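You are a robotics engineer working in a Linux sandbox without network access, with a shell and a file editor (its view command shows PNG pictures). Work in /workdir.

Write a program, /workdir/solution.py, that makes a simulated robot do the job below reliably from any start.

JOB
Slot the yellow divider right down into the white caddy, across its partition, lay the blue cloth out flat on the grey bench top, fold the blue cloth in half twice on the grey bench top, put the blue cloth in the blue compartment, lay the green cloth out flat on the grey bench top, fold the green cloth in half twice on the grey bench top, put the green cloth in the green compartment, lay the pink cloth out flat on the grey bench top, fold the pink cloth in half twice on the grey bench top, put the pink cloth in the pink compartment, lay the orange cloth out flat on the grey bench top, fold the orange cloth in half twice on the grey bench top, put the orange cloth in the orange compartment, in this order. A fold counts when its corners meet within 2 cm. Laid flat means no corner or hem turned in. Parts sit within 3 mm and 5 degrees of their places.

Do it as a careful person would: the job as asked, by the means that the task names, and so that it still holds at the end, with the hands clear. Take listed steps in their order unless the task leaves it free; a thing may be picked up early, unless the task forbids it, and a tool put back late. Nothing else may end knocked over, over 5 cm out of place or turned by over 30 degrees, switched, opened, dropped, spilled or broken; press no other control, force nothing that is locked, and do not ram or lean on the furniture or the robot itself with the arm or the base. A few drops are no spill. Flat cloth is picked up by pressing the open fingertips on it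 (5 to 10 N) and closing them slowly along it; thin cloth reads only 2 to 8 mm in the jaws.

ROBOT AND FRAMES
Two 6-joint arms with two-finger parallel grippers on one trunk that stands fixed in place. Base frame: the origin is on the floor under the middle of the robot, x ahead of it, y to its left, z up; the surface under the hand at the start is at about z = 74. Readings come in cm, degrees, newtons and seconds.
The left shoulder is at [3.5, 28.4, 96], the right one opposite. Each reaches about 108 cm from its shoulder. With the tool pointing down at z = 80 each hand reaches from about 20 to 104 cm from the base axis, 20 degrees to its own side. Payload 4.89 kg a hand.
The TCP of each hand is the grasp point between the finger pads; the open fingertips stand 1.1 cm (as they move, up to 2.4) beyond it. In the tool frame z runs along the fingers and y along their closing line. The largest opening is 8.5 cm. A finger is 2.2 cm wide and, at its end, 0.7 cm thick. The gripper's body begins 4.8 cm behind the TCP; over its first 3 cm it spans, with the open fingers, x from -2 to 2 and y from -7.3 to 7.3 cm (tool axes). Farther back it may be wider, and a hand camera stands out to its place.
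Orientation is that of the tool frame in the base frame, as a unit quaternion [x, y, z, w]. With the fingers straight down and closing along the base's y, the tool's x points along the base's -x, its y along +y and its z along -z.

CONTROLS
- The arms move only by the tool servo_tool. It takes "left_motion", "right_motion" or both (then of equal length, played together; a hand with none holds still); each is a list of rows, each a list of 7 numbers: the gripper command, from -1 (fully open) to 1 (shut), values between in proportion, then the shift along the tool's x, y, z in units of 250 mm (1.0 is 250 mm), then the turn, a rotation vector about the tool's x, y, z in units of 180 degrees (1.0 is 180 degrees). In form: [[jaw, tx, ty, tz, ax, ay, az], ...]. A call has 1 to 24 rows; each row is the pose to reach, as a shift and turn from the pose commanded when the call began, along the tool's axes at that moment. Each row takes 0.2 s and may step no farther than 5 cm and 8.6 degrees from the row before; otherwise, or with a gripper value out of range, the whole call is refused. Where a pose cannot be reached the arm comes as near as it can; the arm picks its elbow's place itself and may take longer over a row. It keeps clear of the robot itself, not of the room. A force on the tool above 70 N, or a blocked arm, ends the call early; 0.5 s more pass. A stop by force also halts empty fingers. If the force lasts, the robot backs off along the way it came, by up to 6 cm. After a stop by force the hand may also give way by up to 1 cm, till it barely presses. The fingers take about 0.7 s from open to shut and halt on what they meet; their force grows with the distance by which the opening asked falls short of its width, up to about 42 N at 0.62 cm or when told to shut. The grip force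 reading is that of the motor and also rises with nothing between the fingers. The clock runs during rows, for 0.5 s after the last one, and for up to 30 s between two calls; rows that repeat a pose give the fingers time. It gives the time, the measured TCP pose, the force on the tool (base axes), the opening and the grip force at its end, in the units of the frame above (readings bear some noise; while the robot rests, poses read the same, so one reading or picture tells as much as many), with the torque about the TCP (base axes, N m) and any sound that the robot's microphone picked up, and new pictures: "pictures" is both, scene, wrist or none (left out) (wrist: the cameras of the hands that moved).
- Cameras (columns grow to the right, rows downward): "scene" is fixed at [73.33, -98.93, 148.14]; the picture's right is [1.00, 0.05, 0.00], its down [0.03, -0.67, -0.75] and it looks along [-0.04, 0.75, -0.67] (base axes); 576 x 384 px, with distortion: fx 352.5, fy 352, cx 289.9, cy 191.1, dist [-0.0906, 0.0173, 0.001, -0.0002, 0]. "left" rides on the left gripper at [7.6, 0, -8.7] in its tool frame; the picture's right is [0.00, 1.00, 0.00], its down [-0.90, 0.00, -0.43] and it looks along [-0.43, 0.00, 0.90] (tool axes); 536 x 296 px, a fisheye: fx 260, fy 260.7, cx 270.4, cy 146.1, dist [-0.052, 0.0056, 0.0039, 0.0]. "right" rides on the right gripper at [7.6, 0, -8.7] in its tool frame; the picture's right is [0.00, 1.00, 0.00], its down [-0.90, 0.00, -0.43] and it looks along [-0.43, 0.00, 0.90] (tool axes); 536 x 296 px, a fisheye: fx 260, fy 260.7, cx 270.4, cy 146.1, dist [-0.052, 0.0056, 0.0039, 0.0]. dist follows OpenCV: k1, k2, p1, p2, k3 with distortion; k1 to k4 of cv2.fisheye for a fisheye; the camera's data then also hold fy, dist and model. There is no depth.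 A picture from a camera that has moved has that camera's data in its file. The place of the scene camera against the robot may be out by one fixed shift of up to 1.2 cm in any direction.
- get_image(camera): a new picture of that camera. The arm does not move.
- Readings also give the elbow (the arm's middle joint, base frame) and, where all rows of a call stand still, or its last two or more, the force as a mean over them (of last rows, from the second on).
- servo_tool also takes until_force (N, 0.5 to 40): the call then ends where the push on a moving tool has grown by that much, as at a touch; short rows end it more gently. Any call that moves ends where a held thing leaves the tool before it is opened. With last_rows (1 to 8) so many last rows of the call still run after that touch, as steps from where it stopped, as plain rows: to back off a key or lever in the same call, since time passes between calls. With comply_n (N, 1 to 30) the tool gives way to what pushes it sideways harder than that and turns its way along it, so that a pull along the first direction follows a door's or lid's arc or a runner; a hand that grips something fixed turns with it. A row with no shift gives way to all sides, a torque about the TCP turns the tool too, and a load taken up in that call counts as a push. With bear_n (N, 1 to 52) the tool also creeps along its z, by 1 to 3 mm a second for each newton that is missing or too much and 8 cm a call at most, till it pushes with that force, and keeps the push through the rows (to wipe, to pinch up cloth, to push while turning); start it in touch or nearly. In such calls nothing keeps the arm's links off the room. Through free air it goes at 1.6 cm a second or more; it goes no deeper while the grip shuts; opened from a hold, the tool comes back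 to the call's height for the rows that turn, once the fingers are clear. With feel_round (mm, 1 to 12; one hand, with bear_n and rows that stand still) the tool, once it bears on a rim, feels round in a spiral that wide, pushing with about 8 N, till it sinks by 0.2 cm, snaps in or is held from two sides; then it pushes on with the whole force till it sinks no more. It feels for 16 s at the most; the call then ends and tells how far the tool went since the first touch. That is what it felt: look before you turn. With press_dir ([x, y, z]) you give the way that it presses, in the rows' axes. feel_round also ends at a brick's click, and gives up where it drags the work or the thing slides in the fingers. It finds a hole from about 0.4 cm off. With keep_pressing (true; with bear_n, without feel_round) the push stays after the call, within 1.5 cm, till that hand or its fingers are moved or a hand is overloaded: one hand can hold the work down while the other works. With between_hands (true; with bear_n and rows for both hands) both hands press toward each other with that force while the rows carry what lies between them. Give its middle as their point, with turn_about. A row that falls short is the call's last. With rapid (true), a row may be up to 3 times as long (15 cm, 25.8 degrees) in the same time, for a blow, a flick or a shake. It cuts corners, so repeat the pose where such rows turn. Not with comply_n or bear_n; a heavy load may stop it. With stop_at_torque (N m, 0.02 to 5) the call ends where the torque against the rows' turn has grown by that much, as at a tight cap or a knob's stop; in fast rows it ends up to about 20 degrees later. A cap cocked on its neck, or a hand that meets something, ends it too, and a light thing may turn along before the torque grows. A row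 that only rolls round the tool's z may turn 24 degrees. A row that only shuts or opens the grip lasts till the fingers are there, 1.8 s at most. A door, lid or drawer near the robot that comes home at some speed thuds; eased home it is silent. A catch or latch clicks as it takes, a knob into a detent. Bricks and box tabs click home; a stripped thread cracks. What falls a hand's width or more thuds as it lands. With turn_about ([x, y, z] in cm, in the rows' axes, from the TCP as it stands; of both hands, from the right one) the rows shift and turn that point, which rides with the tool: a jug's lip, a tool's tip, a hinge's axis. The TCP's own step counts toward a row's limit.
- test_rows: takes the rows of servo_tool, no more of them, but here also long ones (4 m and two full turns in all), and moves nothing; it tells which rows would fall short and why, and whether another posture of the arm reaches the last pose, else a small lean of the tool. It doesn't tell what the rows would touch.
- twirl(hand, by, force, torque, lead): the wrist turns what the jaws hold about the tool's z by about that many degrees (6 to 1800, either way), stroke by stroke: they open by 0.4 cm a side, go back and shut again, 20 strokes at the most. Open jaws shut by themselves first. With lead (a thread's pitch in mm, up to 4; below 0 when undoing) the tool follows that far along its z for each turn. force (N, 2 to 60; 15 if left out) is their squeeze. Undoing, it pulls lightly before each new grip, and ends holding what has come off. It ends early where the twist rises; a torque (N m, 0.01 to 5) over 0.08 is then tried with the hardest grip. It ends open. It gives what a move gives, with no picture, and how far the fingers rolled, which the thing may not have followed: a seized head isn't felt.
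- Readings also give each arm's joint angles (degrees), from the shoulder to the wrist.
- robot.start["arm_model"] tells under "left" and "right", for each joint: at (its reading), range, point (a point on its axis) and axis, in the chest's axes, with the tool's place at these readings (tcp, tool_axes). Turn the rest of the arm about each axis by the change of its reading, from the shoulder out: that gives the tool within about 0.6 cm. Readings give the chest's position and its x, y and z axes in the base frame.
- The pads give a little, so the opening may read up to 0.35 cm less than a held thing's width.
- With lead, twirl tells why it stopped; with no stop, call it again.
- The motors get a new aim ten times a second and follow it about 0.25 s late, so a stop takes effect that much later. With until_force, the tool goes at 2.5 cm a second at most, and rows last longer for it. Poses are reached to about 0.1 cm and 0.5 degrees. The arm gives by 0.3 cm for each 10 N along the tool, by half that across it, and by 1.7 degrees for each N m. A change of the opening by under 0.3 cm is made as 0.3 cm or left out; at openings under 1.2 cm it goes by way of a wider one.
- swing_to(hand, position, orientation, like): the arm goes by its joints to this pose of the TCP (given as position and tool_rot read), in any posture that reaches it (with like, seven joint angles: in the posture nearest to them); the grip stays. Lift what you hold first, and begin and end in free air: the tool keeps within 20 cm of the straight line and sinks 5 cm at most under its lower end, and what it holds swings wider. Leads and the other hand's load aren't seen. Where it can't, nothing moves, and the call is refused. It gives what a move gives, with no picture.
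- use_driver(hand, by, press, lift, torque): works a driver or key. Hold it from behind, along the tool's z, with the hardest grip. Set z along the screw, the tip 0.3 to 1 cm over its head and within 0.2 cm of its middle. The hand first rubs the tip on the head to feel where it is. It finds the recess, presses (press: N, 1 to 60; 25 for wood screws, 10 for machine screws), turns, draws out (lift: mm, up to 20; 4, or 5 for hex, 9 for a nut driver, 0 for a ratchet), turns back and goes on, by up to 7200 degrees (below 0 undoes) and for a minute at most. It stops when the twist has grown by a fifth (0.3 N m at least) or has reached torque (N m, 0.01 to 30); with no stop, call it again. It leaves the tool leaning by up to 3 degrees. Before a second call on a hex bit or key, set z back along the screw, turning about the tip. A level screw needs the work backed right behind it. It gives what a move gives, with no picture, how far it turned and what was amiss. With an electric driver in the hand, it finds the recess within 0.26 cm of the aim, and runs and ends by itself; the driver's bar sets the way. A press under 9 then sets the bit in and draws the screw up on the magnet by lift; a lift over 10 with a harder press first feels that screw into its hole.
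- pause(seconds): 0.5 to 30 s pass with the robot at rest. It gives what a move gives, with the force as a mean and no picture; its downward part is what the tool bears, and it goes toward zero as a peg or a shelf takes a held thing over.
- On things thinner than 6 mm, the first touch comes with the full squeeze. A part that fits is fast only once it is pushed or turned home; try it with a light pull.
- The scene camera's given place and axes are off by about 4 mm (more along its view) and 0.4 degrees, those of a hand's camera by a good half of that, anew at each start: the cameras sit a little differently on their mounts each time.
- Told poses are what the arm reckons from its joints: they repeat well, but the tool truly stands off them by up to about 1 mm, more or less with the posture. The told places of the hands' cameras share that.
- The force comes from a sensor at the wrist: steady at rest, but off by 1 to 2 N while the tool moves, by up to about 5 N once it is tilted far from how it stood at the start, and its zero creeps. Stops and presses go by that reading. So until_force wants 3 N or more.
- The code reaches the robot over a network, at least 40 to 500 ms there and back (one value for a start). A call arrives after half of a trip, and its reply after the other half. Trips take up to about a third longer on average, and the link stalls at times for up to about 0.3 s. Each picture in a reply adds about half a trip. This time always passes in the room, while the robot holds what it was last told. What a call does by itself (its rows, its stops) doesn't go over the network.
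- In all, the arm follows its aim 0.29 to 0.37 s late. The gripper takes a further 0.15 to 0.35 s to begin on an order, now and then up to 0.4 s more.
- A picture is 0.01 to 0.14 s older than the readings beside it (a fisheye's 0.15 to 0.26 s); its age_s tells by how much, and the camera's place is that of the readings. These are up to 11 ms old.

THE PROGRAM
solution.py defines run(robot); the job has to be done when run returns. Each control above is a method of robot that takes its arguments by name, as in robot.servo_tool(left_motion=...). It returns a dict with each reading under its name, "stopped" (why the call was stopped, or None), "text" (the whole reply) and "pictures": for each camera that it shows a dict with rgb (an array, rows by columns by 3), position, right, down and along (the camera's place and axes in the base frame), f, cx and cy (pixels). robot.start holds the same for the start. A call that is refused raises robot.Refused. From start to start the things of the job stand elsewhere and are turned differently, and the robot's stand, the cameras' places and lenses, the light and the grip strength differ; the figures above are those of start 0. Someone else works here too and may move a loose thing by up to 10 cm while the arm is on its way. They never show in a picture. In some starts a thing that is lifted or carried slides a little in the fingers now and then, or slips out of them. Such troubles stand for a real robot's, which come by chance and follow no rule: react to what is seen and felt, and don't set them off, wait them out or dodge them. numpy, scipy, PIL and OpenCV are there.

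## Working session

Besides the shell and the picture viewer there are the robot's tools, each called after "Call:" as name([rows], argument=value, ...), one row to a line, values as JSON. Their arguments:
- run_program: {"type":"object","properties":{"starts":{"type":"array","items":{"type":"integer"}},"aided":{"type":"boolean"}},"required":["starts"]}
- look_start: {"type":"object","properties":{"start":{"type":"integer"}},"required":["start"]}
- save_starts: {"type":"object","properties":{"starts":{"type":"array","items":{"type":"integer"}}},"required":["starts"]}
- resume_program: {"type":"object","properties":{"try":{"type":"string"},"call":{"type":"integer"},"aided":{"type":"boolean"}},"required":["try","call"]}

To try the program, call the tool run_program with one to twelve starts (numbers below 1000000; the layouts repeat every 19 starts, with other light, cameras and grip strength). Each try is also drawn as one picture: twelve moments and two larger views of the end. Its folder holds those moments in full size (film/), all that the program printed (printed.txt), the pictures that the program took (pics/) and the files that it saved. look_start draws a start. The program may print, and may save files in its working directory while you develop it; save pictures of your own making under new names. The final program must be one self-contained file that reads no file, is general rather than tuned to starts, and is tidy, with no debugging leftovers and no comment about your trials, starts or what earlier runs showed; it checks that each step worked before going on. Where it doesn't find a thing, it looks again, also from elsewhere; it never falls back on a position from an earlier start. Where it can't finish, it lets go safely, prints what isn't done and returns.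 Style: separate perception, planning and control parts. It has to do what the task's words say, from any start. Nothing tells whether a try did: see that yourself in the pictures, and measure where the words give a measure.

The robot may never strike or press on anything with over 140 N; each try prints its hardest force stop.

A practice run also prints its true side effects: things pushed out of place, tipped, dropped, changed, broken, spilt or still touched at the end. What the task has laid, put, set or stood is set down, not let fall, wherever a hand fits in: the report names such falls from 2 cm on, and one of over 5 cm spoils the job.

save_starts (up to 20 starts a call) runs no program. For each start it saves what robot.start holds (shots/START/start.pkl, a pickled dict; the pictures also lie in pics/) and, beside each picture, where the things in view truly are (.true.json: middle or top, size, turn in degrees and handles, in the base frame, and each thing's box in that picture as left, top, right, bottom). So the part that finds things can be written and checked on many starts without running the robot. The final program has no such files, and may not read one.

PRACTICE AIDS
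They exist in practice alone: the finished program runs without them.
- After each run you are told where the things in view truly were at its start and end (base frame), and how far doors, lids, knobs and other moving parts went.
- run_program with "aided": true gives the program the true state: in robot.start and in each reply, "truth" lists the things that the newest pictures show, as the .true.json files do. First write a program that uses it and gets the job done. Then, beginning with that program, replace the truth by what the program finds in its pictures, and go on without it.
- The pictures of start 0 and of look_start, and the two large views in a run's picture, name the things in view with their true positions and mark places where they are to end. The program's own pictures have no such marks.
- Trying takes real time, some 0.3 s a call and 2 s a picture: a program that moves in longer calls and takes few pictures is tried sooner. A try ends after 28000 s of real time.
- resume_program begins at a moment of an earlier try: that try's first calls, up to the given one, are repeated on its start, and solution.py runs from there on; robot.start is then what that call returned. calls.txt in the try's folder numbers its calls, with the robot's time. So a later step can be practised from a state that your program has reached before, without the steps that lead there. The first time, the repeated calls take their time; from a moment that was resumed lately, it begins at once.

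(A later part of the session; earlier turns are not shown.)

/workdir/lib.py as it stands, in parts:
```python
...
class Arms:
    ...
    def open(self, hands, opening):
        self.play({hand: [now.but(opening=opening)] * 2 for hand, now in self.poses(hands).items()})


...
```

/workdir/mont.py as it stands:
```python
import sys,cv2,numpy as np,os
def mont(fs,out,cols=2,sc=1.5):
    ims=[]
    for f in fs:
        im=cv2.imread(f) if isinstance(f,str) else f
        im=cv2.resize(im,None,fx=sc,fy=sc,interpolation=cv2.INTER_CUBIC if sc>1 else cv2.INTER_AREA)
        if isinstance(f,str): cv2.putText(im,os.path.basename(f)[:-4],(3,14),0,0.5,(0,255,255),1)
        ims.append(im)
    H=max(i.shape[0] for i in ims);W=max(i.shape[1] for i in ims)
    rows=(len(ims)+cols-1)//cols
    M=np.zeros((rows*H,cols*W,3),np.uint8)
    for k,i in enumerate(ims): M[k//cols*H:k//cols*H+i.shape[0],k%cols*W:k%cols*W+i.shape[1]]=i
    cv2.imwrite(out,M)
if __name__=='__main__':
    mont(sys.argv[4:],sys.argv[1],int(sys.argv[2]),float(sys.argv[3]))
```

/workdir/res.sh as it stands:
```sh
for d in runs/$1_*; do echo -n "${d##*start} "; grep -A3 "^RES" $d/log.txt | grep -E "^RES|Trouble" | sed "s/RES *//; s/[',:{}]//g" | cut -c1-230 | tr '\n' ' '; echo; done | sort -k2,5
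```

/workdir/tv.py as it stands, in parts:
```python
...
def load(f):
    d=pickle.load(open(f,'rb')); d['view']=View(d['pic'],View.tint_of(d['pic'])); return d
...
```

Call:
run_program(starts=[209,210,211,212,213,215,216,218,220,222,226,227], aided=true)

```text
start 209: the program ran to its end; ended at 177 s after 73 calls; force stops 0; side effects: none; picture: runs/025_start209/film.png
truly, at the start (base frame, cm): yellow divider middle [64.0, -21.0, 77.2], turned -90.0 degrees; blue cloth middle [54.8, 20.2, 75.8], its own corners [[59.8, 21.9, 74.1], [52.1, 24.3, 74.1], [45.1, 11.2, 74.3], [65.0, 14.9, 74.1]], 36% lying open; grey bench top top [70.0, -12.7, 74.0], turned -90.0 degrees; blue compartment top [55.6, -33.6, 74.4], turned -90.0 degrees; green cloth middle [74.4, 30.7, 75.7], its own corners [[78.0, 31.1, 74.1], [74.8, 24.8, 74.1], [80.7, 28.3, 77.3], [77.4, 41.4, 74.1]], 24% lying open; green compartment top [55.6, -50.4, 74.4], turned -90.0 degrees; pink cloth middle [86.8, 13.5, 75.4], its own corners [[82.6, 21.9, 74.1], [83.2, 12.2, 74.1], [92.4, 2.2, 74.1], [97.4, 11.3, 74.5]], 29% lying open; pink compartment top [72.4, -33.6, 74.4], turned -90.0 degrees; orange cloth middle [86.2, -12.5, 75.5], its own corners [[84.2, -3.5, 74.1], [90.4, -11.4, 74.1], [91.0, -22.7, 74.5], [74.4, -9.6, 74.1]], 38% lying open; orange compartment top [72.4, -50.4, 74.4], turned -90.0 degrees; white cloth caddy middle [64.0, -42.0, 76.0], turned -90.0 degrees; divider stand middle [64.0, -21.0, 75.1], turned -90.0 degrees
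truly, at the end (base frame, cm): yellow divider middle [64.0, -21.0, 77.2], turned -90.0 degrees; blue cloth middle [54.8, -32.7, 74.9], its own corners [[62.1, -27.4, 75.3], [60.0, -26.3, 74.7], [60.1, -26.1, 74.5], [61.4, -27.4, 75.4]], 27% lying open; grey bench top top [70.0, -12.7, 74.0], turned -90.0 degrees; blue compartment top [55.6, -33.6, 74.4], turned -90.0 degrees; green cloth middle [74.4, 30.7, 75.7], its own corners [[78.0, 31.1, 74.1], [74.8, 24.8, 74.1], [80.7, 28.3, 77.3], [77.4, 41.4, 74.1]], 24% lying open; green compartment top [55.6, -50.4, 74.4], turned -90.0 degrees; pink cloth middle [86.8, 13.5, 75.3], its own corners [[82.6, 21.9, 74.1], [83.2, 12.2, 74.1], [92.4, 2.2, 74.1], [97.4, 11.3, 74.5]], 29% lying open; pink compartment top [72.4, -33.6, 74.4], turned -90.0 degrees; orange cloth middle [86.2, -12.5, 75.5], its own corners [[84.2, -3.4, 74.1], [90.4, -11.4, 74.1], [91.0, -22.7, 74.5], [74.4, -9.6, 74.1]], 38% lying open; orange compartment top [72.4, -50.4, 74.4], turned -90.0 degrees; divider stand middle [64.0, -21.0, 75.1], turned -90.0 degrees; white cloth caddy middle [64.0, -42.0, 76.0], turned -90.0 degrees

start 210: the program ran to its end; ended at 165 s after 72 calls; force stops 0; side effects: none; picture: runs/025_start210/film.png
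truly, at the start (base frame, cm): yellow divider middle [64.0, -16.0, 77.2], turned -90.0 degrees; blue cloth middle [54.8, 25.2, 75.8], its own corners [[59.8, 26.9, 74.1], [52.1, 29.3, 74.1], [45.1, 16.2, 74.3], [65.0, 19.9, 74.1]], 36% lying open; grey bench top top [70.0, -7.7, 74.0], turned -90.0 degrees; blue compartment top [55.6, -28.6, 74.4], turned -90.0 degrees; green cloth middle [74.2, 36.4, 75.7], its own corners [[77.2, 35.9, 74.1], [71.4, 27.7, 76.2], [79.7, 33.1, 78.0], [76.8, 47.6, 74.1]], 25% lying open; green compartment top [55.6, -45.4, 74.4], turned -90.0 degrees; pink cloth middle [90.0, 17.8, 75.4], its own corners [[85.2, 23.8, 74.1], [84.4, 16.0, 74.1], [97.6, 8.1, 74.1], [98.3, 11.3, 74.2]], 26% lying open; pink compartment top [72.4, -28.6, 74.4], turned -90.0 degrees; orange cloth middle [86.2, -7.5, 75.5], its own corners [[84.2, 1.5, 74.1], [90.4, -6.4, 74.1], [91.0, -17.7, 74.5], [74.4, -4.6, 74.1]], 38% lying open; orange compartment top [72.4, -45.4, 74.4], turned -90.0 degrees; divider stand middle [64.0, -16.0, 75.1], turned -90.0 degrees; white cloth caddy middle [64.0, -37.0, 76.0], turned -90.0 degrees
truly, at the end (base frame, cm): yellow divider middle [64.0, -16.0, 77.2], turned -90.0 degrees; blue cloth middle [60.1, 8.0, 74.4], its own corners [[66.6, 13.9, 74.6], [66.4, 13.7, 74.1], [65.9, 14.2, 74.1], [65.6, 13.7, 75.0]], 26% lying open; grey bench top top [70.0, -7.7, 74.0], turned -90.0 degrees; blue compartment top [55.6, -28.6, 74.4], turned -90.0 degrees; green cloth middle [74.2, 36.4, 75.7], its own corners [[77.2, 35.9, 74.1], [71.4, 27.7, 76.2], [79.7, 33.1, 78.0], [76.8, 47.6, 74.1]], 25% lying open; green compartment top [55.6, -45.4, 74.4], turned -90.0 degrees; pink cloth middle [90.0, 17.8, 75.4], its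 own corners [[85.2, 23.8, 74.1], [84.4, 16.0, 74.1], [97.6, 8.1, 74.1], [98.3, 11.3, 74.2]], 26% lying open; pink compartment top [72.4, -28.6, 74.4], turned -90.0 degrees; orange cloth middle [86.2, -7.5, 75.5], its own corners [[84.2, 1.5, 74.1], [90.4, -6.4, 74.1], [91.0, -17.7, 74.5], [74.4, -4.6, 74.1]], 38% lying open; orange compartment top [72.4, -45.4, 74.4], turned -90.0 degrees; divider stand middle [64.0, -16.0, 75.1], turned -90.0 degrees

start 211: the program ran to its end; ended at 166 s after 68 calls; force stops 0; side effects: none; picture: runs/025_start211/film.png
truly, at the start (base frame, cm): yellow divider middle [59.0, -21.0, 77.2], turned -90.0 degrees; blue cloth middle [49.8, 20.2, 75.8], its own corners [[54.8, 21.9, 74.1], [47.1, 24.3, 74.1], [40.1, 11.2, 74.3], [60.0, 14.9, 74.1]], 36% lying open; grey bench top top [65.0, -12.7, 74.0], turned -90.0 degrees; blue compartment top [50.6, -33.6, 74.4], turned -90.0 degrees; green cloth middle [69.5, 30.8, 75.8], its own corners [[71.9, 30.5, 74.1], [69.9, 24.2, 74.3], [74.8, 31.1, 78.0], [73.6, 40.7, 74.1]], 22% lying open; green compartment top [50.6, -50.4, 74.4], turned -90.0 degrees; pink cloth middle [82.7, 11.2, 75.4], its own corners [[78.9, 18.0, 74.1], [79.5, 10.2, 74.1], [89.2, -0.3, 74.1], [80.2, 9.1, 75.0]], 22% lying open; pink compartment top [67.4, -33.6, 74.4], turned -90.0 degrees; orange cloth middle [81.2, -12.5, 75.5], its own corners [[79.2, -3.5, 74.1], [85.4, -11.4, 74.1], [86.0, -22.7, 74.5], [69.4, -9.6, 74.1]], 38% lying open; orange compartment top [67.4, -50.4, 74.4], turned -90.0 degrees; divider stand middle [59.0, -21.0, 75.1], turned -90.0 degrees; white cloth caddy middle [59.0, -42.0, 76.0], turned -90.0 degrees
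truly, at the end (base frame, cm): yellow divider middle [59.0, -21.0, 77.2], turned -90.0 degrees; blue cloth middle [51.2, -32.7, 74.8], its own corners [[57.8, -27.0, 76.0], [57.2, -26.9, 74.6], [57.0, -26.5, 74.5], [56.5, -27.3, 75.8]], 26% lying open; grey bench top top [65.0, -12.7, 74.0], turned -90.0 degrees; blue compartment top [50.6, -33.6, 74.4], turned -90.0 degrees; green cloth middle [69.5, 30.8, 75.8], its own corners [[71.9, 30.5, 74.1], [69.9, 24.2, 74.3], [74.8, 31.1, 78.0], [73.6, 40.7, 74.1]], 22% lying open; green compartment top [50.6, -50.4, 74.4], turned -90.0 degrees; pink cloth middle [82.7, 11.2, 75.4], its own corners [[78.9, 18.0, 74.1], [79.5, 10.2, 74.1], [89.2, -0.3, 74.1], [80.2, 9.1, 75.0]], 22% lying open; pink compartment top [67.4, -33.6, 74.4], turned -90.0 degrees; orange cloth middle [81.2, -12.5, 75.5], its own corners [[79.2, -3.5, 74.1], [85.4, -11.4, 74.1], [86.0, -22.7, 74.5], [69.4, -9.6, 74.1]], 38% lying open; orange compartment top [67.4, -50.4, 74.4], turned -90.0 degrees; white cloth caddy middle [59.0, -42.0, 76.0], turned -90.0 degrees; divider stand middle [59.0, -21.0, 75.1], turned -90.0 degrees

start 212: the program ran to its end; ended at 175 s after 68 calls; force stops 0; side effects: none; picture: runs/025_start212/film.png
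truly, at the start (base frame, cm): yellow divider middle [49.0, -21.0, 77.2], turned -90.0 degrees; blue cloth middle [39.7, 20.2, 75.8], its own corners [[44.8, 21.9, 74.1], [37.1, 24.3, 74.1], [30.1, 11.2, 74.3], [50.0, 14.9, 74.1]], 36% lying open; grey bench top top [55.0, -12.7, 74.0], turned -90.0 degrees; blue compartment top [40.6, -33.6, 74.4], turned -90.0 degrees; green cloth middle [60.5, 28.4, 75.6], its own corners [[64.4, 20.8, 74.1], [68.2, 32.6, 75.7], [51.0, 37.6, 74.1], [49.9, 19.9, 76.7]], 46% lying open; green compartment top [40.6, -50.4, 74.4], turned -90.0 degrees; pink cloth middle [67.0, 11.4, 75.5], its own corners [[63.3, 19.5, 74.1], [63.6, 12.1, 74.1], [72.3, -0.1, 74.1], [75.3, 4.7, 74.8]], 24% lying open; pink compartment top [57.4, -33.6, 74.4], turned -90.0 degrees; orange cloth middle [71.2, -12.5, 75.5], its own corners [[69.2, -3.4, 74.1], [75.4, -11.4, 74.1], [76.0, -22.7, 74.5], [59.4, -9.6, 74.1]], 38% lying open; orange compartment top [57.4, -50.4, 74.4], turned -90.0 degrees; white cloth caddy middle [49.0, -42.0, 76.0], turned -90.0 degrees; divider stand middle [49.0, -21.0, 75.1], turned -90.0 degrees
truly, at the end (base frame, cm): yellow divider middle [49.0, -21.0, 77.2], turned -90.0 degrees; blue cloth middle [40.4, -34.8, 74.9], its own corners [[34.1, -40.6, 76.1], [34.7, -40.4, 74.5], [35.6, -41.7, 74.7], [35.5, -41.1, 75.8]], 27% lying open; grey bench top top [55.0, -12.7, 74.0], turned -90.0 degrees; blue compartment top [40.6, -33.6, 74.4], turned -90.0 degrees; green cloth middle [60.5, 28.4, 75.6], its own corners [[64.4, 20.8, 74.1], [68.2, 32.6, 75.7], [51.0, 37.6, 74.1], [49.9, 19.8, 76.7]], 46% lying open; green compartment top [40.6, -50.4, 74.4], turned -90.0 degrees; pink cloth middle [67.0, 11.3,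 75.4], its own corners [[63.3, 19.5, 74.1], [63.6, 12.1, 74.1], [72.3, -0.1, 74.1], [74.9, 4.0, 74.7]], 24% lying open; pink compartment top [57.4, -33.6, 74.4], turned -90.0 degrees; orange cloth middle [71.2, -12.5, 75.5], its own corners [[69.2, -3.4, 74.1], [75.4, -11.4, 74.1], [76.0, -22.7, 74.5], [59.4, -9.6, 74.1]], 38% lying open; orange compartment top [57.4, -50.4, 74.4], turned -90.0 degrees; white cloth caddy middle [49.0, -42.0, 76.0], turned -90.0 degrees; divider stand middle [49.0, -21.0, 75.1], turned -90.0 degrees

start 213: the program ran to its end; ended at 158 s after 72 calls; force stops 0; side effects: none; picture: runs/025_start213/film.png
truly, at the start (base frame, cm): yellow divider middle [54.0, -21.0, 77.2], turned -90.0 degrees; blue cloth middle [44.7, 20.2, 75.8], its own corners [[49.8, 21.9, 74.1], [42.1, 24.3, 74.1], [35.1, 11.2, 74.3], [55.0, 14.9, 74.1]], 36% lying open; grey bench top top [60.0, -12.7, 74.0], turned -90.0 degrees; blue compartment top [45.6, -33.6, 74.4], turned -90.0 degrees; green cloth middle [64.0, 30.7, 75.8], its own corners [[67.1, 31.2, 74.1], [64.9, 24.2, 74.1], [69.5, 27.5, 77.5], [69.0, 39.3, 74.1]], 23% lying open; green compartment top [45.6, -50.4, 74.4], turned -90.0 degrees; pink cloth middle [78.2, 12.8, 75.4], its own corners [[73.9, 19.5, 74.1], [71.7, 11.4, 74.1], [84.6, 2.1, 74.1], [87.1, 7.4, 74.5]], 29% lying open; pink compartment top [62.4, -33.6, 74.4], turned -90.0 degrees; orange cloth middle [76.2, -12.5, 75.5], its own corners [[74.2, -3.4, 74.1], [80.4, -11.4, 74.1], [81.0, -22.7, 74.5], [64.4, -9.6, 74.1]], 38% lying open; orange compartment top [62.4, -50.4, 74.4], turned -90.0 degrees; white cloth caddy middle [54.0, -42.0, 76.0], turned -90.0 degrees; divider stand middle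 [54.0, -21.0, 75.1], turned -90.0 degrees
truly, at the end (base frame, cm): yellow divider middle [54.0, -21.0, 77.2], turned -90.0 degrees; blue cloth middle [46.1, -32.7, 74.8], its own corners [[53.6, -27.7, 74.9], [51.4, -26.2, 74.7], [51.8, -26.4, 74.7], [52.6, -27.4, 75.3]], 28% lying open; grey bench top top [60.0, -12.7, 74.0], turned -90.0 degrees; blue compartment top [45.6, -33.6, 74.4], turned -90.0 degrees; green cloth middle [64.0, 30.7, 75.8], its own corners [[67.1, 31.2, 74.1], [64.9, 24.2, 74.1], [69.5, 27.5, 77.5], [69.0, 39.3, 74.1]], 23% lying open; green compartment top [45.6, -50.4, 74.4], turned -90.0 degrees; pink cloth middle [78.3, 12.8, 75.3], its own corners [[73.9, 19.5, 74.1], [71.7, 11.4, 74.1], [84.6, 2.1, 74.1], [87.2, 7.4, 74.5]], 29% lying open; pink compartment top [62.4, -33.6, 74.4], turned -90.0 degrees; orange cloth middle [76.2, -12.5, 75.5], its own corners [[74.2, -3.4, 74.1], [80.4, -11.4, 74.1], [81.0, -22.7, 74.5], [64.4, -9.6, 74.1]], 38% lying open; orange compartment top [62.4, -50.4, 74.4], turned -90.0 degrees; divider stand middle [54.0, -21.0, 75.1], turned -90.0 degrees; white cloth caddy middle [54.0, -42.0, 76.0], turned -90.0 degrees

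start 215: the program ran to its end; ended at 168 s after 69 calls; force stops 0; side effects: none; picture: runs/025_start215/film.png
truly, at the start (base frame, cm): yellow divider middle [64.0, -11.0, 77.2], turned -90.0 degrees; blue cloth middle [54.8, 30.2, 75.8], its own corners [[59.8, 31.9, 74.1], [52.1, 34.3, 74.1], [45.1, 21.2, 74.3], [65.0, 24.9, 74.1]], 36% lying open; grey bench top top [70.0, -2.7, 74.0], turned -90.0 degrees; blue compartment top [55.6, -23.6, 74.4], turned -90.0 degrees; green cloth middle [74.6, 41.8, 75.8], its own corners [[77.4, 41.0, 74.1], [74.8, 34.7, 75.9], [80.1, 39.5, 77.0], [76.5, 53.4, 74.1]], 23% lying open; green compartment top [55.6, -40.4, 74.4], turned -90.0 degrees; pink cloth middle [87.3, 23.2, 75.5], its own corners [[83.5, 29.7, 74.1], [82.3, 21.4, 74.1], [92.1, 11.0, 74.1], [97.1, 23.5, 74.5]], 30% lying open; pink compartment top [72.4, -23.6, 74.4], turned -90.0 degrees; orange cloth middle [86.2, -2.5, 75.5], its own corners [[84.2, 6.5, 74.1], [90.4, -1.4, 74.1], [91.0, -12.7, 74.5], [74.4, 0.4, 74.1]], 38% lying open; orange compartment top [72.4, -40.4, 74.4], turned -90.0 degrees; divider stand middle [64.0, -11.0, 75.1], turned -90.0 degrees; white cloth caddy middle [64.0, -32.0, 76.0], turned -90.0 degrees
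truly, at the end (base frame, cm): yellow divider middle [64.0, -11.1, 77.2], turned -90.0 degrees; blue cloth middle [57.7, -24.0, 76.3], its own corners [[65.1, -31.8, 78.2], [66.2, -23.9, 78.4], [66.2, -19.3, 78.9], [58.4, -16.5, 75.0]], 30% lying open; grey bench top top [70.0, -2.7, 74.0], turned -90.0 degrees; blue compartment top [55.6, -23.6, 74.4], turned -90.0 degrees; green cloth middle [74.6, 41.8, 75.8], its own corners [[77.4, 41.0, 74.1], [74.8, 34.7, 75.9], [80.1, 39.5, 77.0], [76.5, 53.4, 74.1]], 23% lying open; green compartment top [55.6, -40.4, 74.4], turned -90.0 degrees; pink cloth middle [87.3, 23.2, 75.5], its own corners [[83.5, 29.7, 74.1], [82.3, 21.4, 74.1], [92.1, 11.0, 74.1], [97.1, 23.5, 74.5]], 30% lying open; pink compartment top [72.4, -23.6, 74.4], turned -90.0 degrees; orange cloth middle [86.2, -2.5, 75.5], its own corners [[84.2, 6.6, 74.1], [90.4, -1.4, 74.1], [91.0, -12.7, 74.5], [74.4, 0.4, 74.1]], 38% lying open; orange compartment top [72.4, -40.4, 74.4], turned -90.0 degrees; white cloth caddy middle [64.0, -32.0, 76.0], turned -90.0 degrees; divider stand middle [64.0, -11.0, 75.1], turned -90.0 degrees

start 216: the program ran to its end; ended at 151 s after 67 calls; force stops 0; side effects: none; picture: runs/025_start216/film.png
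truly, at the start (base frame, cm): yellow divider middle [69.0, -21.0, 77.2], turned -90.0 degrees; blue cloth middle [59.8, 20.2, 75.8], its own corners [[64.8, 21.9, 74.1], [57.1, 24.3, 74.1], [50.1, 11.2, 74.3], [70.0, 14.9, 74.1]], 36% lying open; grey bench top top [75.0, -12.7, 74.0], turned -90.0 degrees; blue compartment top [60.6, -33.6, 74.4], turned -90.0 degrees; green cloth middle [78.9, 31.6, 75.9], its own corners [[82.5, 31.7, 74.1], [79.4, 25.6, 77.6], [84.2, 27.3, 76.5], [82.5, 41.9, 74.1]], 23% lying open; green compartment top [60.6, -50.4, 74.4], turned -90.0 degrees; pink cloth middle [89.5, 9.6, 75.3], its own corners [[85.5, 15.8, 74.3], [85.7, 7.3, 74.1], [94.9, -1.4, 74.1], [100.4, 7.4, 74.3]], 29% lying open; pink compartment top [77.4, -33.6, 74.4], turned -90.0 degrees; orange cloth middle [91.2, -12.5, 75.5], its own corners [[89.2, -3.5, 74.1], [95.4, -11.4, 74.1], [96.0, -22.7, 74.5], [79.4, -9.6, 74.1]], 38% lying open; orange compartment top [77.4, -50.4, 74.4], turned -90.0 degrees; white cloth caddy middle [69.0, -42.0, 76.0], turned -90.0 degrees; divider stand middle [69.0, -21.0, 75.1], turned -90.0 degrees
truly, at the end (base frame, cm): yellow divider middle [69.0, -21.0, 77.2], turned -90.0 degrees; blue cloth middle [61.6, -32.8, 74.8], its own corners [[68.1, -26.8, 75.5], [67.4, -26.9, 74.5], [66.9, -26.4, 74.5], [68.1, -27.5, 75.6]], 26% lying open; grey bench top top [75.0, -12.7, 74.0], turned -90.0 degrees; blue compartment top [60.6, -33.6, 74.4], turned -90.0 degrees; green cloth middle [78.9, 31.6, 75.9], its own corners [[82.5, 31.7, 74.1], [79.4, 25.6, 77.6], [84.2, 27.3, 76.5], [82.5, 41.9, 74.1]], 23% lying open; green compartment top [60.6, -50.4, 74.4], turned -90.0 degrees; pink cloth middle [89.5, 9.6, 75.3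], its own corners [[85.5, 15.8, 74.3], [85.7, 7.3, 74.1], [94.9, -1.4, 74.1], [100.4, 7.4, 74.3]], 29% lying open; pink compartment top [77.4, -33.6, 74.4], turned -90.0 degrees; orange cloth middle [91.2, -12.5, 75.5], its own corners [[89.2, -3.5, 74.1], [95.4, -11.4, 74.1], [96.0, -22.7, 74.5], [79.4, -9.6, 74.1]], 38% lying open; orange compartment top [77.4, -50.4, 74.4], turned -90.0 degrees; divider stand middle [69.0, -21.0, 75.1], turned -90.0 degrees; white cloth caddy middle [69.0, -42.0, 76.0], turned -90.0 degrees

start 218: the program ran to its end; ended at 167 s after 72 calls; force stops 0; side effects: none; picture: runs/025_start218/film.png
truly, at the start (base frame, cm): yellow divider middle [54.0, -16.0, 77.2], turned -90.0 degrees; blue cloth middle [44.8, 25.2, 75.8], its own corners [[49.8, 26.9, 74.1], [42.1, 29.3, 74.1], [35.1, 16.2, 74.3], [55.0, 19.9, 74.1]], 36% lying open; grey bench top top [60.0, -7.7, 74.0], turned -90.0 degrees; blue compartment top [45.6, -28.6, 74.4], turned -90.0 degrees; green cloth middle [63.8, 36.5, 75.6], its own corners [[67.5, 36.3, 74.1], [65.3, 29.6, 74.3], [69.4, 35.0, 77.9], [67.6, 46.0, 74.1]], 23% lying open; green compartment top [45.6, -45.4, 74.4], turned -90.0 degrees; pink cloth middle [76.7, 16.8, 75.6], its own corners [[73.0, 23.8, 74.1], [71.7, 15.9, 74.1], [82.7, 5.8, 74.1], [85.5, 11.7, 75.4]], 24% lying open; pink compartment top [62.4, -28.6, 74.4], turned -90.0 degrees; orange cloth middle [76.2, -7.5, 75.5], its own corners [[74.2, 1.5, 74.1], [80.4, -6.4, 74.1], [81.0, -17.7, 74.5], [64.4, -4.6, 74.1]], 38% lying open; orange compartment top [62.4, -45.4, 74.4], turned -90.0 degrees; white cloth caddy middle [54.0, -37.0, 76.0], turned -90.0 degrees; divider stand middle [54.0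, -16.0, 75.1], turned -90.0 degrees
truly, at the end (base frame, cm): yellow divider middle [54.0, -16.0, 77.2], turned -90.0 degrees; blue cloth middle [45.5, -27.6, 74.8], its own corners [[51.1, -20.8, 74.7], [50.4, -21.0, 74.6], [50.3, -20.9, 74.5], [51.5, -21.3, 75.2]], 25% lying open; grey bench top top [60.0, -7.7, 74.0], turned -90.0 degrees; blue compartment top [45.6, -28.6, 74.4], turned -90.0 degrees; green cloth middle [63.8, 36.5, 75.6], its own corners [[67.5, 36.3, 74.1], [65.3, 29.6, 74.3], [69.4, 35.0, 77.9], [67.6, 46.0, 74.1]], 23% lying open; green compartment top [45.6, -45.4, 74.4], turned -90.0 degrees; pink cloth middle [76.8, 16.9, 75.5], its own corners [[73.0, 23.8, 74.1], [71.6, 16.1, 74.1], [82.7, 5.8, 74.1], [85.6, 11.7, 75.3]], 24% lying open; pink compartment top [62.4, -28.6, 74.4], turned -90.0 degrees; orange cloth middle [76.2, -7.5, 75.5], its own corners [[74.2, 1.6, 74.1], [80.4, -6.4, 74.1], [81.0, -17.7, 74.5], [64.4, -4.6, 74.1]], 38% lying open; orange compartment top [62.4, -45.4, 74.4], turned -90.0 degrees; divider stand middle [54.0, -16.0, 75.1], turned -90.0 degrees; white cloth caddy middle [54.0, -37.0, 76.0], turned -90.0 degrees

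start 220: the program ran to its end; ended at 191 s after 83 calls; force stops 0; side effects: none; picture: runs/025_start220/film.png
truly, at the start (base frame, cm): yellow divider middle [64.0, -26.0, 77.2], turned -90.0 degrees; blue cloth middle [54.7, 15.2, 75.8], its own corners [[59.8, 16.9, 74.1], [52.1, 19.4, 74.1], [45.1, 6.2, 74.3], [65.0, 9.9, 74.1]], 36% lying open; grey bench top top [70.0, -17.7, 74.0], turned -90.0 degrees; blue compartment top [55.6, -38.6, 74.4], turned -90.0 degrees; green cloth middle [74.5, 26.7, 75.8], its own corners [[77.3, 26.2, 74.1], [75.3, 19.3, 74.4], [79.8, 23.8, 78.0], [75.1, 38.8, 74.1]], 23% lying open; green compartment top [55.6, -55.4, 74.4], turned -90.0 degrees; pink cloth middle [85.3, 7.6, 75.2], its own corners [[81.3, 14.0, 74.1], [80.4, 6.9, 74.1], [90.2, -4.0, 74.1], [94.1, 2.7, 75.3]], 25% lying open; pink compartment top [72.4, -38.6, 74.4], turned -90.0 degrees; orange cloth middle [86.2, -17.5, 75.5], its own corners [[84.2, -8.4, 74.1], [90.4, -16.4, 74.1], [91.0, -27.7, 74.5], [74.4, -14.6, 74.1]], 38% lying open; orange compartment top [72.4, -55.4, 74.4], turned -90.0 degrees; divider stand middle [64.0, -26.0, 75.1], turned -90.0 degrees; white cloth caddy middle [64.0, -47.0, 76.0], turned -90.0 degrees
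truly, at the end (base frame, cm): yellow divider middle [64.0, -26.0, 77.2], turned -90.0 degrees; blue cloth middle [54.8, -38.0, 74.9], its own corners [[62.3, -33.1, 75.5], [60.4, -32.2, 74.7], [60.7, -32.0, 74.5], [60.6, -31.8, 75.2]], 27% lying open; grey bench top top [70.0, -17.7, 74.0], turned -90.0 degrees; blue compartment top [55.6, -38.6, 74.4], turned -90.0 degrees; green cloth middle [74.5, 26.7, 75.8], its own corners [[77.3, 26.2, 74.1], [75.3, 19.3, 74.4], [79.8, 23.8, 78.0], [75.1, 38.8, 74.1]], 23% lying open; green compartment top [55.6, -55.4, 74.4], turned -90.0 degrees; pink cloth middle [85.3, 7.6, 75.2], its own corners [[81.3, 14.0, 74.1], [80.3, 7.0, 74.1], [90.2, -4.0, 74.1], [94.1, 2.7, 75.3]], 26% lying open; pink compartment top [72.4, -38.6, 74.4], turned -90.0 degrees; orange cloth middle [86.2, -17.5, 75.5], its own corners [[84.2, -8.4, 74.1], [90.4, -16.4, 74.1], [91.0, -27.7, 74.5], [74.4, -14.6, 74.1]], 38% lying open; orange compartment top [72.4, -55.4, 74.4], turned -90.0 degrees; divider stand middle [64.0, -26.0, 75.1], turned -90.0 degrees; white cloth caddy middle [64.0, -47.0, 76.0], turned -90.0 degrees

start 222: the program ran to its end; ended at 185 s after 69 calls; force stops 0; side effects: none; picture: runs/025_start222/film.png
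truly, at the start (base frame, cm): yellow divider middle [69.0, -16.0, 77.2], turned -90.0 degrees; blue cloth middle [59.7, 25.2, 75.8], its own corners [[64.8, 26.9, 74.1], [57.1, 29.4, 74.1], [50.1, 16.2, 74.3], [70.0, 19.9, 74.1]], 36% lying open; grey bench top top [75.0, -7.7, 74.0], turned -90.0 degrees; blue compartment top [60.6, -28.6, 74.4], turned -90.0 degrees; green cloth middle [78.7, 36.3, 75.7], its own corners [[82.2, 36.0, 74.1], [80.5, 29.7, 74.4], [83.6, 34.7, 79.4], [82.6, 47.0, 74.1]], 27% lying open; green compartment top [60.6, -45.4, 74.4], turned -90.0 degrees; pink cloth middle [92.3, 18.5, 75.3], its own corners [[86.2, 22.8, 74.3], [85.2, 16.6, 74.1], [100.9, 10.0, 74.1], [101.8, 12.9, 74.2]], 27% lying open; pink compartment top [77.4, -28.6, 74.4], turned -90.0 degrees; orange cloth middle [91.2, -7.5, 75.5], its own corners [[89.2, 1.6, 74.1], [95.4, -6.4, 74.1], [96.0, -17.7, 74.5], [79.4, -4.6, 74.1]], 38% lying open; orange compartment top [77.4, -45.4, 74.4], turned -90.0 degrees; white cloth caddy middle [69.0, -37.0, 76.0], turned -90.0 degrees; divider stand middle [69.0, -16.0, 75.1], turned -90.0 degrees
truly, at the end (base frame, cm): yellow divider middle [69.0, -16.0, 77.2], turned -90.0 degrees; blue cloth middle [60.8, -27.9, 74.9], its own corners [[68.1, -22.3, 75.5], [67.7, -22.9, 74.5], [66.3, -21.7, 74.5], [66.0, -21.9, 75.1]], 26% lying open; grey bench top top [75.0, -7.7, 74.0], turned -90.0 degrees; blue compartment top [60.6, -28.6, 74.4], turned -90.0 degrees; green cloth middle [78.7, 36.3, 75.7], its own corners [[82.2, 36.0, 74.1], [80.5, 29.7, 74.4], [83.6, 34.7, 79.4], [82.6, 47.0, 74.1]], 27% lying open; green compartment top [60.6, -45.4, 74.4], turned -90.0 degrees; pink cloth middle [92.3, 18.5, 75.3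], its own corners [[86.2, 22.8, 74.3], [85.2, 16.6, 74.1], [100.9, 10.0, 74.1], [101.8, 12.9, 74.2]], 27% lying open; pink compartment top [77.4, -28.6, 74.4], turned -90.0 degrees; orange cloth middle [91.2, -7.5, 75.5], its own corners [[89.2, 1.6, 74.1], [95.4, -6.4, 74.1], [96.0, -17.7, 74.5], [79.4, -4.6, 74.1]], 38% lying open; orange compartment top [77.4, -45.4, 74.4], turned -90.0 degrees; white cloth caddy middle [69.0, -37.0, 76.0], turned -90.0 degrees; divider stand middle [69.0, -16.0, 75.1], turned -90.0 degrees

start 226: the program ran to its end; ended at 176 s after 73 calls; force stops 0; side effects: none; picture: runs/025_start226/film.png
truly, at the start (base frame, cm): yellow divider middle [54.0, -26.0, 77.2], turned -90.0 degrees; blue cloth middle [44.8, 15.2, 75.8], its own corners [[49.8, 16.9, 74.1], [42.1, 19.3, 74.1], [35.1, 6.2, 74.3], [55.0, 9.9, 74.1]], 36% lying open; grey bench top top [60.0, -17.7, 74.0], turned -90.0 degrees; blue compartment top [45.6, -38.6, 74.4], turned -90.0 degrees; green cloth middle [70.9, 23.4, 75.6], its own corners [[75.9, 22.5, 74.1], [68.7, 16.3, 74.1], [75.5, 20.4, 76.1], [79.1, 30.3, 74.1]], 25% lying open; green compartment top [45.6, -55.4, 74.4], turned -90.0 degrees; pink cloth middle [74.9, 4.0, 75.2], its own corners [[70.5, 10.0, 74.2], [66.8, 4.4, 74.1], [80.3, -7.6, 74.3], [82.1, -4.0, 74.2]], 28% lying open; pink compartment top [62.4, -38.6, 74.4], turned -90.0 degrees; orange cloth middle [76.2, -17.5, 75.5], its own corners [[74.2, -8.5, 74.1], [80.4, -16.4, 74.1], [81.0, -27.7, 74.5], [64.4, -14.6, 74.1]], 38% lying open; orange compartment top [62.4, -55.4, 74.4], turned -90.0 degrees; white cloth caddy middle [54.0, -47.0, 76.0], turned -90.0 degrees; divider stand middle [54.0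, -26.0, 75.1], turned -90.0 degrees
truly, at the end (base frame, cm): yellow divider middle [54.0, -26.0, 77.2], turned -90.0 degrees; blue cloth middle [46.2, -39.6, 74.8], its own corners [[52.7, -45.4, 74.6], [52.7, -45.0, 75.8], [50.9, -46.3, 75.0], [52.5, -45.3, 74.5]], 27% lying open; grey bench top top [60.0, -17.7, 74.0], turned -90.0 degrees; blue compartment top [45.6, -38.6, 74.4], turned -90.0 degrees; green cloth middle [70.9, 23.4, 75.6], its own corners [[75.9, 22.4, 74.1], [68.8, 16.3, 74.1], [75.4, 20.4, 76.2], [79.1, 30.3, 74.1]], 25% lying open; green compartment top [45.6, -55.4, 74.4], turned -90.0 degrees; pink cloth middle [74.9, 4.0, 75.1], its own corners [[70.5, 10.0, 74.2], [66.8, 4.5, 74.1], [80.3, -7.6, 74.3], [82.1, -4.0, 74.2]], 28% lying open; pink compartment top [62.4, -38.6, 74.4], turned -90.0 degrees; orange cloth middle [76.2, -17.5, 75.5], its own corners [[74.2, -8.5, 74.1], [80.4, -16.4, 74.1], [81.0, -27.7, 74.5], [64.4, -14.6, 74.1]], 38% lying open; orange compartment top [62.4, -55.4, 74.4], turned -90.0 degrees; white cloth caddy middle [54.0, -47.0, 76.0], turned -90.0 degrees; divider stand middle [54.0, -26.0, 75.1], turned -90.0 degrees

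start 227: the program ran to its end; ended at 180 s after 77 calls; force stops 0; side effects: none; picture: runs/025_start227/film.png
truly, at the start (base frame, cm): yellow divider middle [69.0, -31.0, 77.2], turned -90.0 degrees; blue cloth middle [59.8, 10.2, 75.8], its own corners [[64.8, 11.9, 74.1], [57.1, 14.4, 74.1], [50.1, 1.2, 74.3], [70.0, 4.9, 74.1]], 36% lying open; grey bench top top [75.0, -22.7, 74.0], turned -90.0 degrees; blue compartment top [60.6, -43.6, 74.4], turned -90.0 degrees; green cloth middle [78.9, 21.3, 75.7], its own corners [[82.6, 21.0, 74.1], [79.7, 14.3, 74.1], [84.7, 22.3, 79.0], [82.0, 32.5, 74.1]], 26% lying open; green compartment top [60.6, -60.4, 74.4], turned -90.0 degrees; pink cloth middle [90.8, 3.2, 75.5], its own corners [[84.7, 9.0, 74.5], [80.3, 3.9, 74.1], [98.4, -5.8, 74.1], [101.1, 4.2, 74.3]], 35% lying open; pink compartment top [77.4, -43.6, 74.4], turned -90.0 degrees; orange cloth middle [91.2, -22.5, 75.5], its own corners [[89.2, -13.4, 74.1], [95.4, -21.4, 74.1], [96.0, -32.7, 74.5], [79.5, -19.6, 74.1]], 38% lying open; orange compartment top [77.4, -60.4, 74.4], turned -90.0 degrees; divider stand middle [69.0, -31.0, 75.1], turned -90.0 degrees; white cloth caddy middle [69.0, -52.0, 76.0], turned -90.0 degrees
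truly, at the end (base frame, cm): yellow divider middle [69.0, -31.0, 77.2], turned -90.0 degrees; blue cloth middle [60.3, -44.6, 74.9], its own corners [[68.1, -49.4, 74.5], [65.9, -50.5, 75.6], [66.1, -50.1, 75.5], [65.4, -51.1, 74.6]], 27% lying open; grey bench top top [75.0, -22.7, 74.0], turned -90.0 degrees; blue compartment top [60.6, -43.6, 74.4], turned -90.0 degrees; green cloth middle [78.9, 21.3, 75.7], its own corners [[82.6, 21.0, 74.1], [79.7, 14.3, 74.1], [84.7, 22.3, 79.0], [82.0, 32.5, 74.1]], 26% lying open; green compartment top [60.6, -60.4, 74.4], turned -90.0 degrees; pink cloth middle [90.7, 3.2, 75.4], its own corners [[84.7, 9.0, 74.6], [79.9, 4.2, 74.1], [98.4, -5.8, 74.1], [101.1, 4.2, 74.3]], 35% lying open; pink compartment top [77.4, -43.6, 74.4], turned -90.0 degrees; orange cloth middle [91.2, -22.5, 75.5], its own corners [[89.2, -13.4, 74.1], [95.4, -21.4, 74.1], [96.0, -32.7, 74.5], [79.5, -19.6, 74.1]], 38% lying open; orange compartment top [77.4, -60.4, 74.4], turned -90.0 degrees; white cloth caddy middle [69.0, -52.0, 76.0], turned -90.0 degrees; divider stand middle [69.0, -31.0, 75.1], turned -90.0 degrees
```

```bash
cd /workdir && ./res.sh 025 | sed 's/inset 1.2 //'; for d in runs/025_*; do echo -n "${d##*start} "; grep -E "SEE.* 1.0 \|" $d/log.txt | cut -d'|' -f2 | tr '\n' ' '; done; tail -12 runs/025_start210/log.txt | cut -c1-200
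```

```text
211 w 4.4 n 12 47 W [0.8 0.56] len [12.4 12.9 12.5 12.9] curl [0.9 0.1 1.0 1.6] hang [10.1 11.9 11.6 11.1] MAX 1.3 long[1.3 0.9 0.1] lat[0.3 -0.3 0.1] z[1.4 0.8 0.1 0.4] E0.0 stow [[0.32]] MAX 1.3 long[1.3 0.7 0.5] lat[0.3 0.4 0.8] z[1.8 2.0 0.6 0.5] 
216 w 4.4 n 12 47 W [0.49 0.32] len [12.8 13.0 12.5 12.5] curl [0.3 0.1 0.9 1.5] hang [11.3 11.9 11.5 10.9] MAX 1.5 long[-0.0 -0.7 -1.4] lat[0.6 -0.2 0.1] z[1.0 0.2 0.1 0.1] E-0.4 stow [[0.52]] MAX 1.6 long[-0.0 -0.7 -1.2] lat[0.7 0.6 1.1] z[1.6 1.5 0.5 0.5] 
226 w 4.4 n 12 52 W [0.41 0.3] len [12.1 12.5 12.9 12.5] curl [0.7 0.6 0.6 1.7] hang [10.7 11.6 11.7 10.9] MAX 2.7 long[0.5 -0.0 -2.1] lat[-0.6 -0.1 -1.2] z[1.0 1.0 0.1 0.1] E-0.2 stow [[0.48]] MAX 2.2 long[1.8 1.8 1.6] lat[-1.3 -0.9 -1.0] z[1.0 1.8 0.6 0.5] 
210 w 4.6 tilt 25 49 W [0.41 0.41] len [12.7 13.0 12.5 12.6] curl [0.6 0.1 0.9 1.1] hang [10.6 11.7 11.3 11.0] MAX 0.8 long[0.7 0.5 0.0] lat[0.1 -0.1 0.4] z[1.0 0.6 0.1 0.1] E-0.3 ^^^^^^^^^^^^^ 
215 w 4.6 tilt 25 48 W [0.24 0.2] len [12.7 13.1 12.5 12.5] curl [0.3 0.1 0.9 1.1] hang [10.2 13.1 12.9 10.3] MAX 12.3 long[5.9 4.2 -0.4] lat[-10.8 -8.3 -1.0] z[0.4 0.5 0.1 0.4] E7.5 stow [[0.24]] MAX 16.7 long[6.7 7.8 7.8] lat[-15.3 -7.4 -2.8] z[1.0 4.2 4.4 4.9] 
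222 w 4.6 tilt 25 48 W [0.49 0.2] len [12.6 13.0 12.5 12.6] curl [0.4 0.1 0.9 1.7] hang [9.9 11.5 11.2 10.6] MAX 1.5 long[1.2 0.8 -0.3] lat[0.1 -1.1 -0.1] z[0.8 0.3 0.1 0.3] E0.4 stow [[0.32]] MAX 2.1 long[2.1 1.7 0.3] lat[-0.4 -1.0 0.2] z[1.1 1.5 0.5 0.5] 
209 w 5.3 n 12 tilt 25 48 W [0.35 0.35] len [12.7 13.1 12.4 12.7] curl [0.4 0.1 0.8 1.0] hang [10.1 12.7 10.3 10.1] MAX 4.3 long[2.2 -0.5 -1.0] lat[-2.0 0.0 0.8] z[0.4 0.6 0.1 0.1] E2.9 stow [[0.32]] MAX 2.4 long[0.7 -1.4 -1.3] lat[0.0 1.1 1.3] z[1.4 1.3 0.7 0.5] 
212 w 5.3 n 12 47 W [0.92 0.53] len [12.3 12.9 12.5 12.9] curl [0.4 0.2 1.0 1.2] hang [9.8 11.8 11.5 10.9] MAX 2.9 long[1.1 -0.3 -0.7] lat[-1.0 -2.9 -1.0] z[1.0 1.1 0.1 0.1] E0.3 stow [[0.33]] MAX 1.9 long[1.4 0.8 -0.1] lat[-0.5 -0.7 0.6] z[1.8 2.1 0.5 0.7] 
213 w 5.3 n 12 tilt 25 47 W [0.32 0.41] len [12.6 12.8 12.7 12.3] curl [0.5 0.1 0.9 1.1] hang [9.9 11.3 10.4 9.7] MAX 2.3 long[1.2 -0.1 -1.0] lat[-0.9 -1.0 -0.2] z[1.0 0.1 0.1 0.1] E0.4 stow [[0.32]] MAX 2.7 long[1.0 -1.2 -0.8] lat[-0.3 1.2 1.0] z[1.3 0.9 0.7 0.7] 
218 w 5.3 n 12 47 W [0.56 0.56] len [12.8 12.8 12.6 12.5] curl [0.9 0.1 0.9 1.3] hang [10.1 10.5 10.4 10.0] MAX 1.4 long[-0.1 -0.8 -1.4] lat[0.3 -0.4 0.3] z[1.0 0.2 0.1 0.1] E-0.2 stow [[0.4]] MAX 1.3 long[-0.4 -1.1 -1.2] lat[0.5 0.3 0.4] z[1.2 0.7 0.6 0.5] 
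220 w 5.3 n 12 tilt 25 48 W [0.37 0.32] len [12.6 13.0 12.4 12.9] curl [0.5 0.1 0.9 1.6] hang [10.0 12.6 10.3 10.2] MAX 4.3 long[2.4 -0.4 -0.9] lat[-2.2 -0.3 0.5] z[0.9 0.5 0.2 0.1] E2.2 stow [[0.69]] MAX 2.1 long[1.7 -0.2 0.1] lat[-1.3 -0.4 -0.2] z[1.2 1.5 0.7 0.5] 
227 w 5.3 n 12 50 W [0.36 0.84] len [12.6 12.3 13.1 12.4] curl [1.1 1.0 0.1 0.3] hang [9.9 10.2 12.7 9.9] MAX 4.5 long[0.1 2.0 -1.6] lat[-0.3 -1.4 1.3] z[1.4 1.3 0.1 0.3] E3.0 stow [[0.27]] MAX 3.2 long[-0.2 2.0 -0.7] lat[0.4 -0.7 1.0] z[1.5 1.6 0.5 0.6] 
209  E1.27  210 211  E-1.03  212  E0.61  213  E1.24  215  E3.68  216  E-0.82  218  E-0.42  220  E0.86  222  E-0.58  226  E1.43  227  E1.90      try: r = o(self, *a, **k); return r
             ~^^^^^^^^^^^^^^^
  File "solution.py", line 1769, in wrapped
    try: r = o(self, *a, **k); return r
             ~^^^^^^^^^^^^^^^
  File "solution.py", line 1374, in clamp
    self.check_hold(crease.yaws, 0.12)
    ~~~~~~~~~~~~~~~^^^^^^^^^^^^^^^^^^^
  File "solution.py", line 1288, in check_hold
    raise Trouble("the fingers hold nothing")
<run_path>.Trouble: the fingers hold nothing
```

```bash
cd /workdir && cat zj.py; cat > /tmp/v.py <<'EOF'
from tv import *
T=[]
for s,n in ((209,48),(220,48),(227,50),(218,47),(216,47),(215,48)):
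    im=pickle.load(open(f'runs/025_start{s}/v{n-1:04d}.pkl','rb'))['pic']['rgb'][:,:,::-1].copy()
    im=cv2.resize(im[60:],None,fx=1.6,fy=1.6,interpolation=cv2.INTER_CUBIC); cv2.putText(im,str(s),(5,20),0,.7,(0,0,255),2); T.append(im)
mont(T,'v/a.png',2,1)
EOF
PYTHONPATH=. python3 /tmp/v.py
```

```text
import sys
from tv import *
T=[]
for a in sys.argv[2:]:
    r,ns=a.split(':')
    for n in ns.split(','):
        d=pickle.load(open(f'runs/{r}/v{int(n):04d}.pkl','rb')); im=d['pic']['rgb'][60:296,150:390,::-1].astype(np.float32)
        im=np.clip((im/255)**0.7*290,0,255).astype(np.uint8)
        im=cv2.resize(im,None,fx=1.6,fy=1.6,interpolation=cv2.INTER_CUBIC); cv2.putText(im,f"{r[:3]}_{r[9:]}#{n}{d['cam'][0]}",(2,12),0,0.5,(0,0,255),1); T.append(im)
mont(T,'v/a.png',int(sys.argv[1]),1)Traceback (most recent call last):
  File "/tmp/v.py", line 1, in <module>
    from tv import *
  File "/workdir/tv.py", line 1, in <module>
    import sys,pickle,glob,numpy as np,cv2
ModuleNotFoundError: No module named 'cv2'
```

View /workdir/v/a.png

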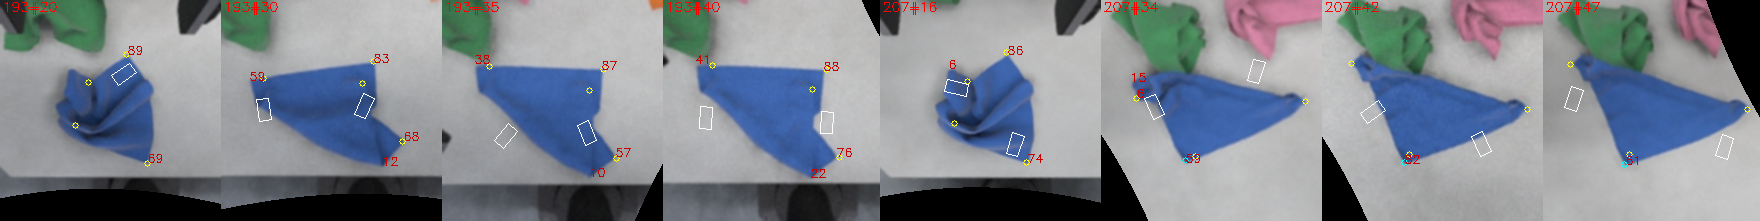

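```bash
cd /workdir && PYTHONPATH=.:$PYTHONPATH python3 /tmp/v.py
```

```text
(no output)
```

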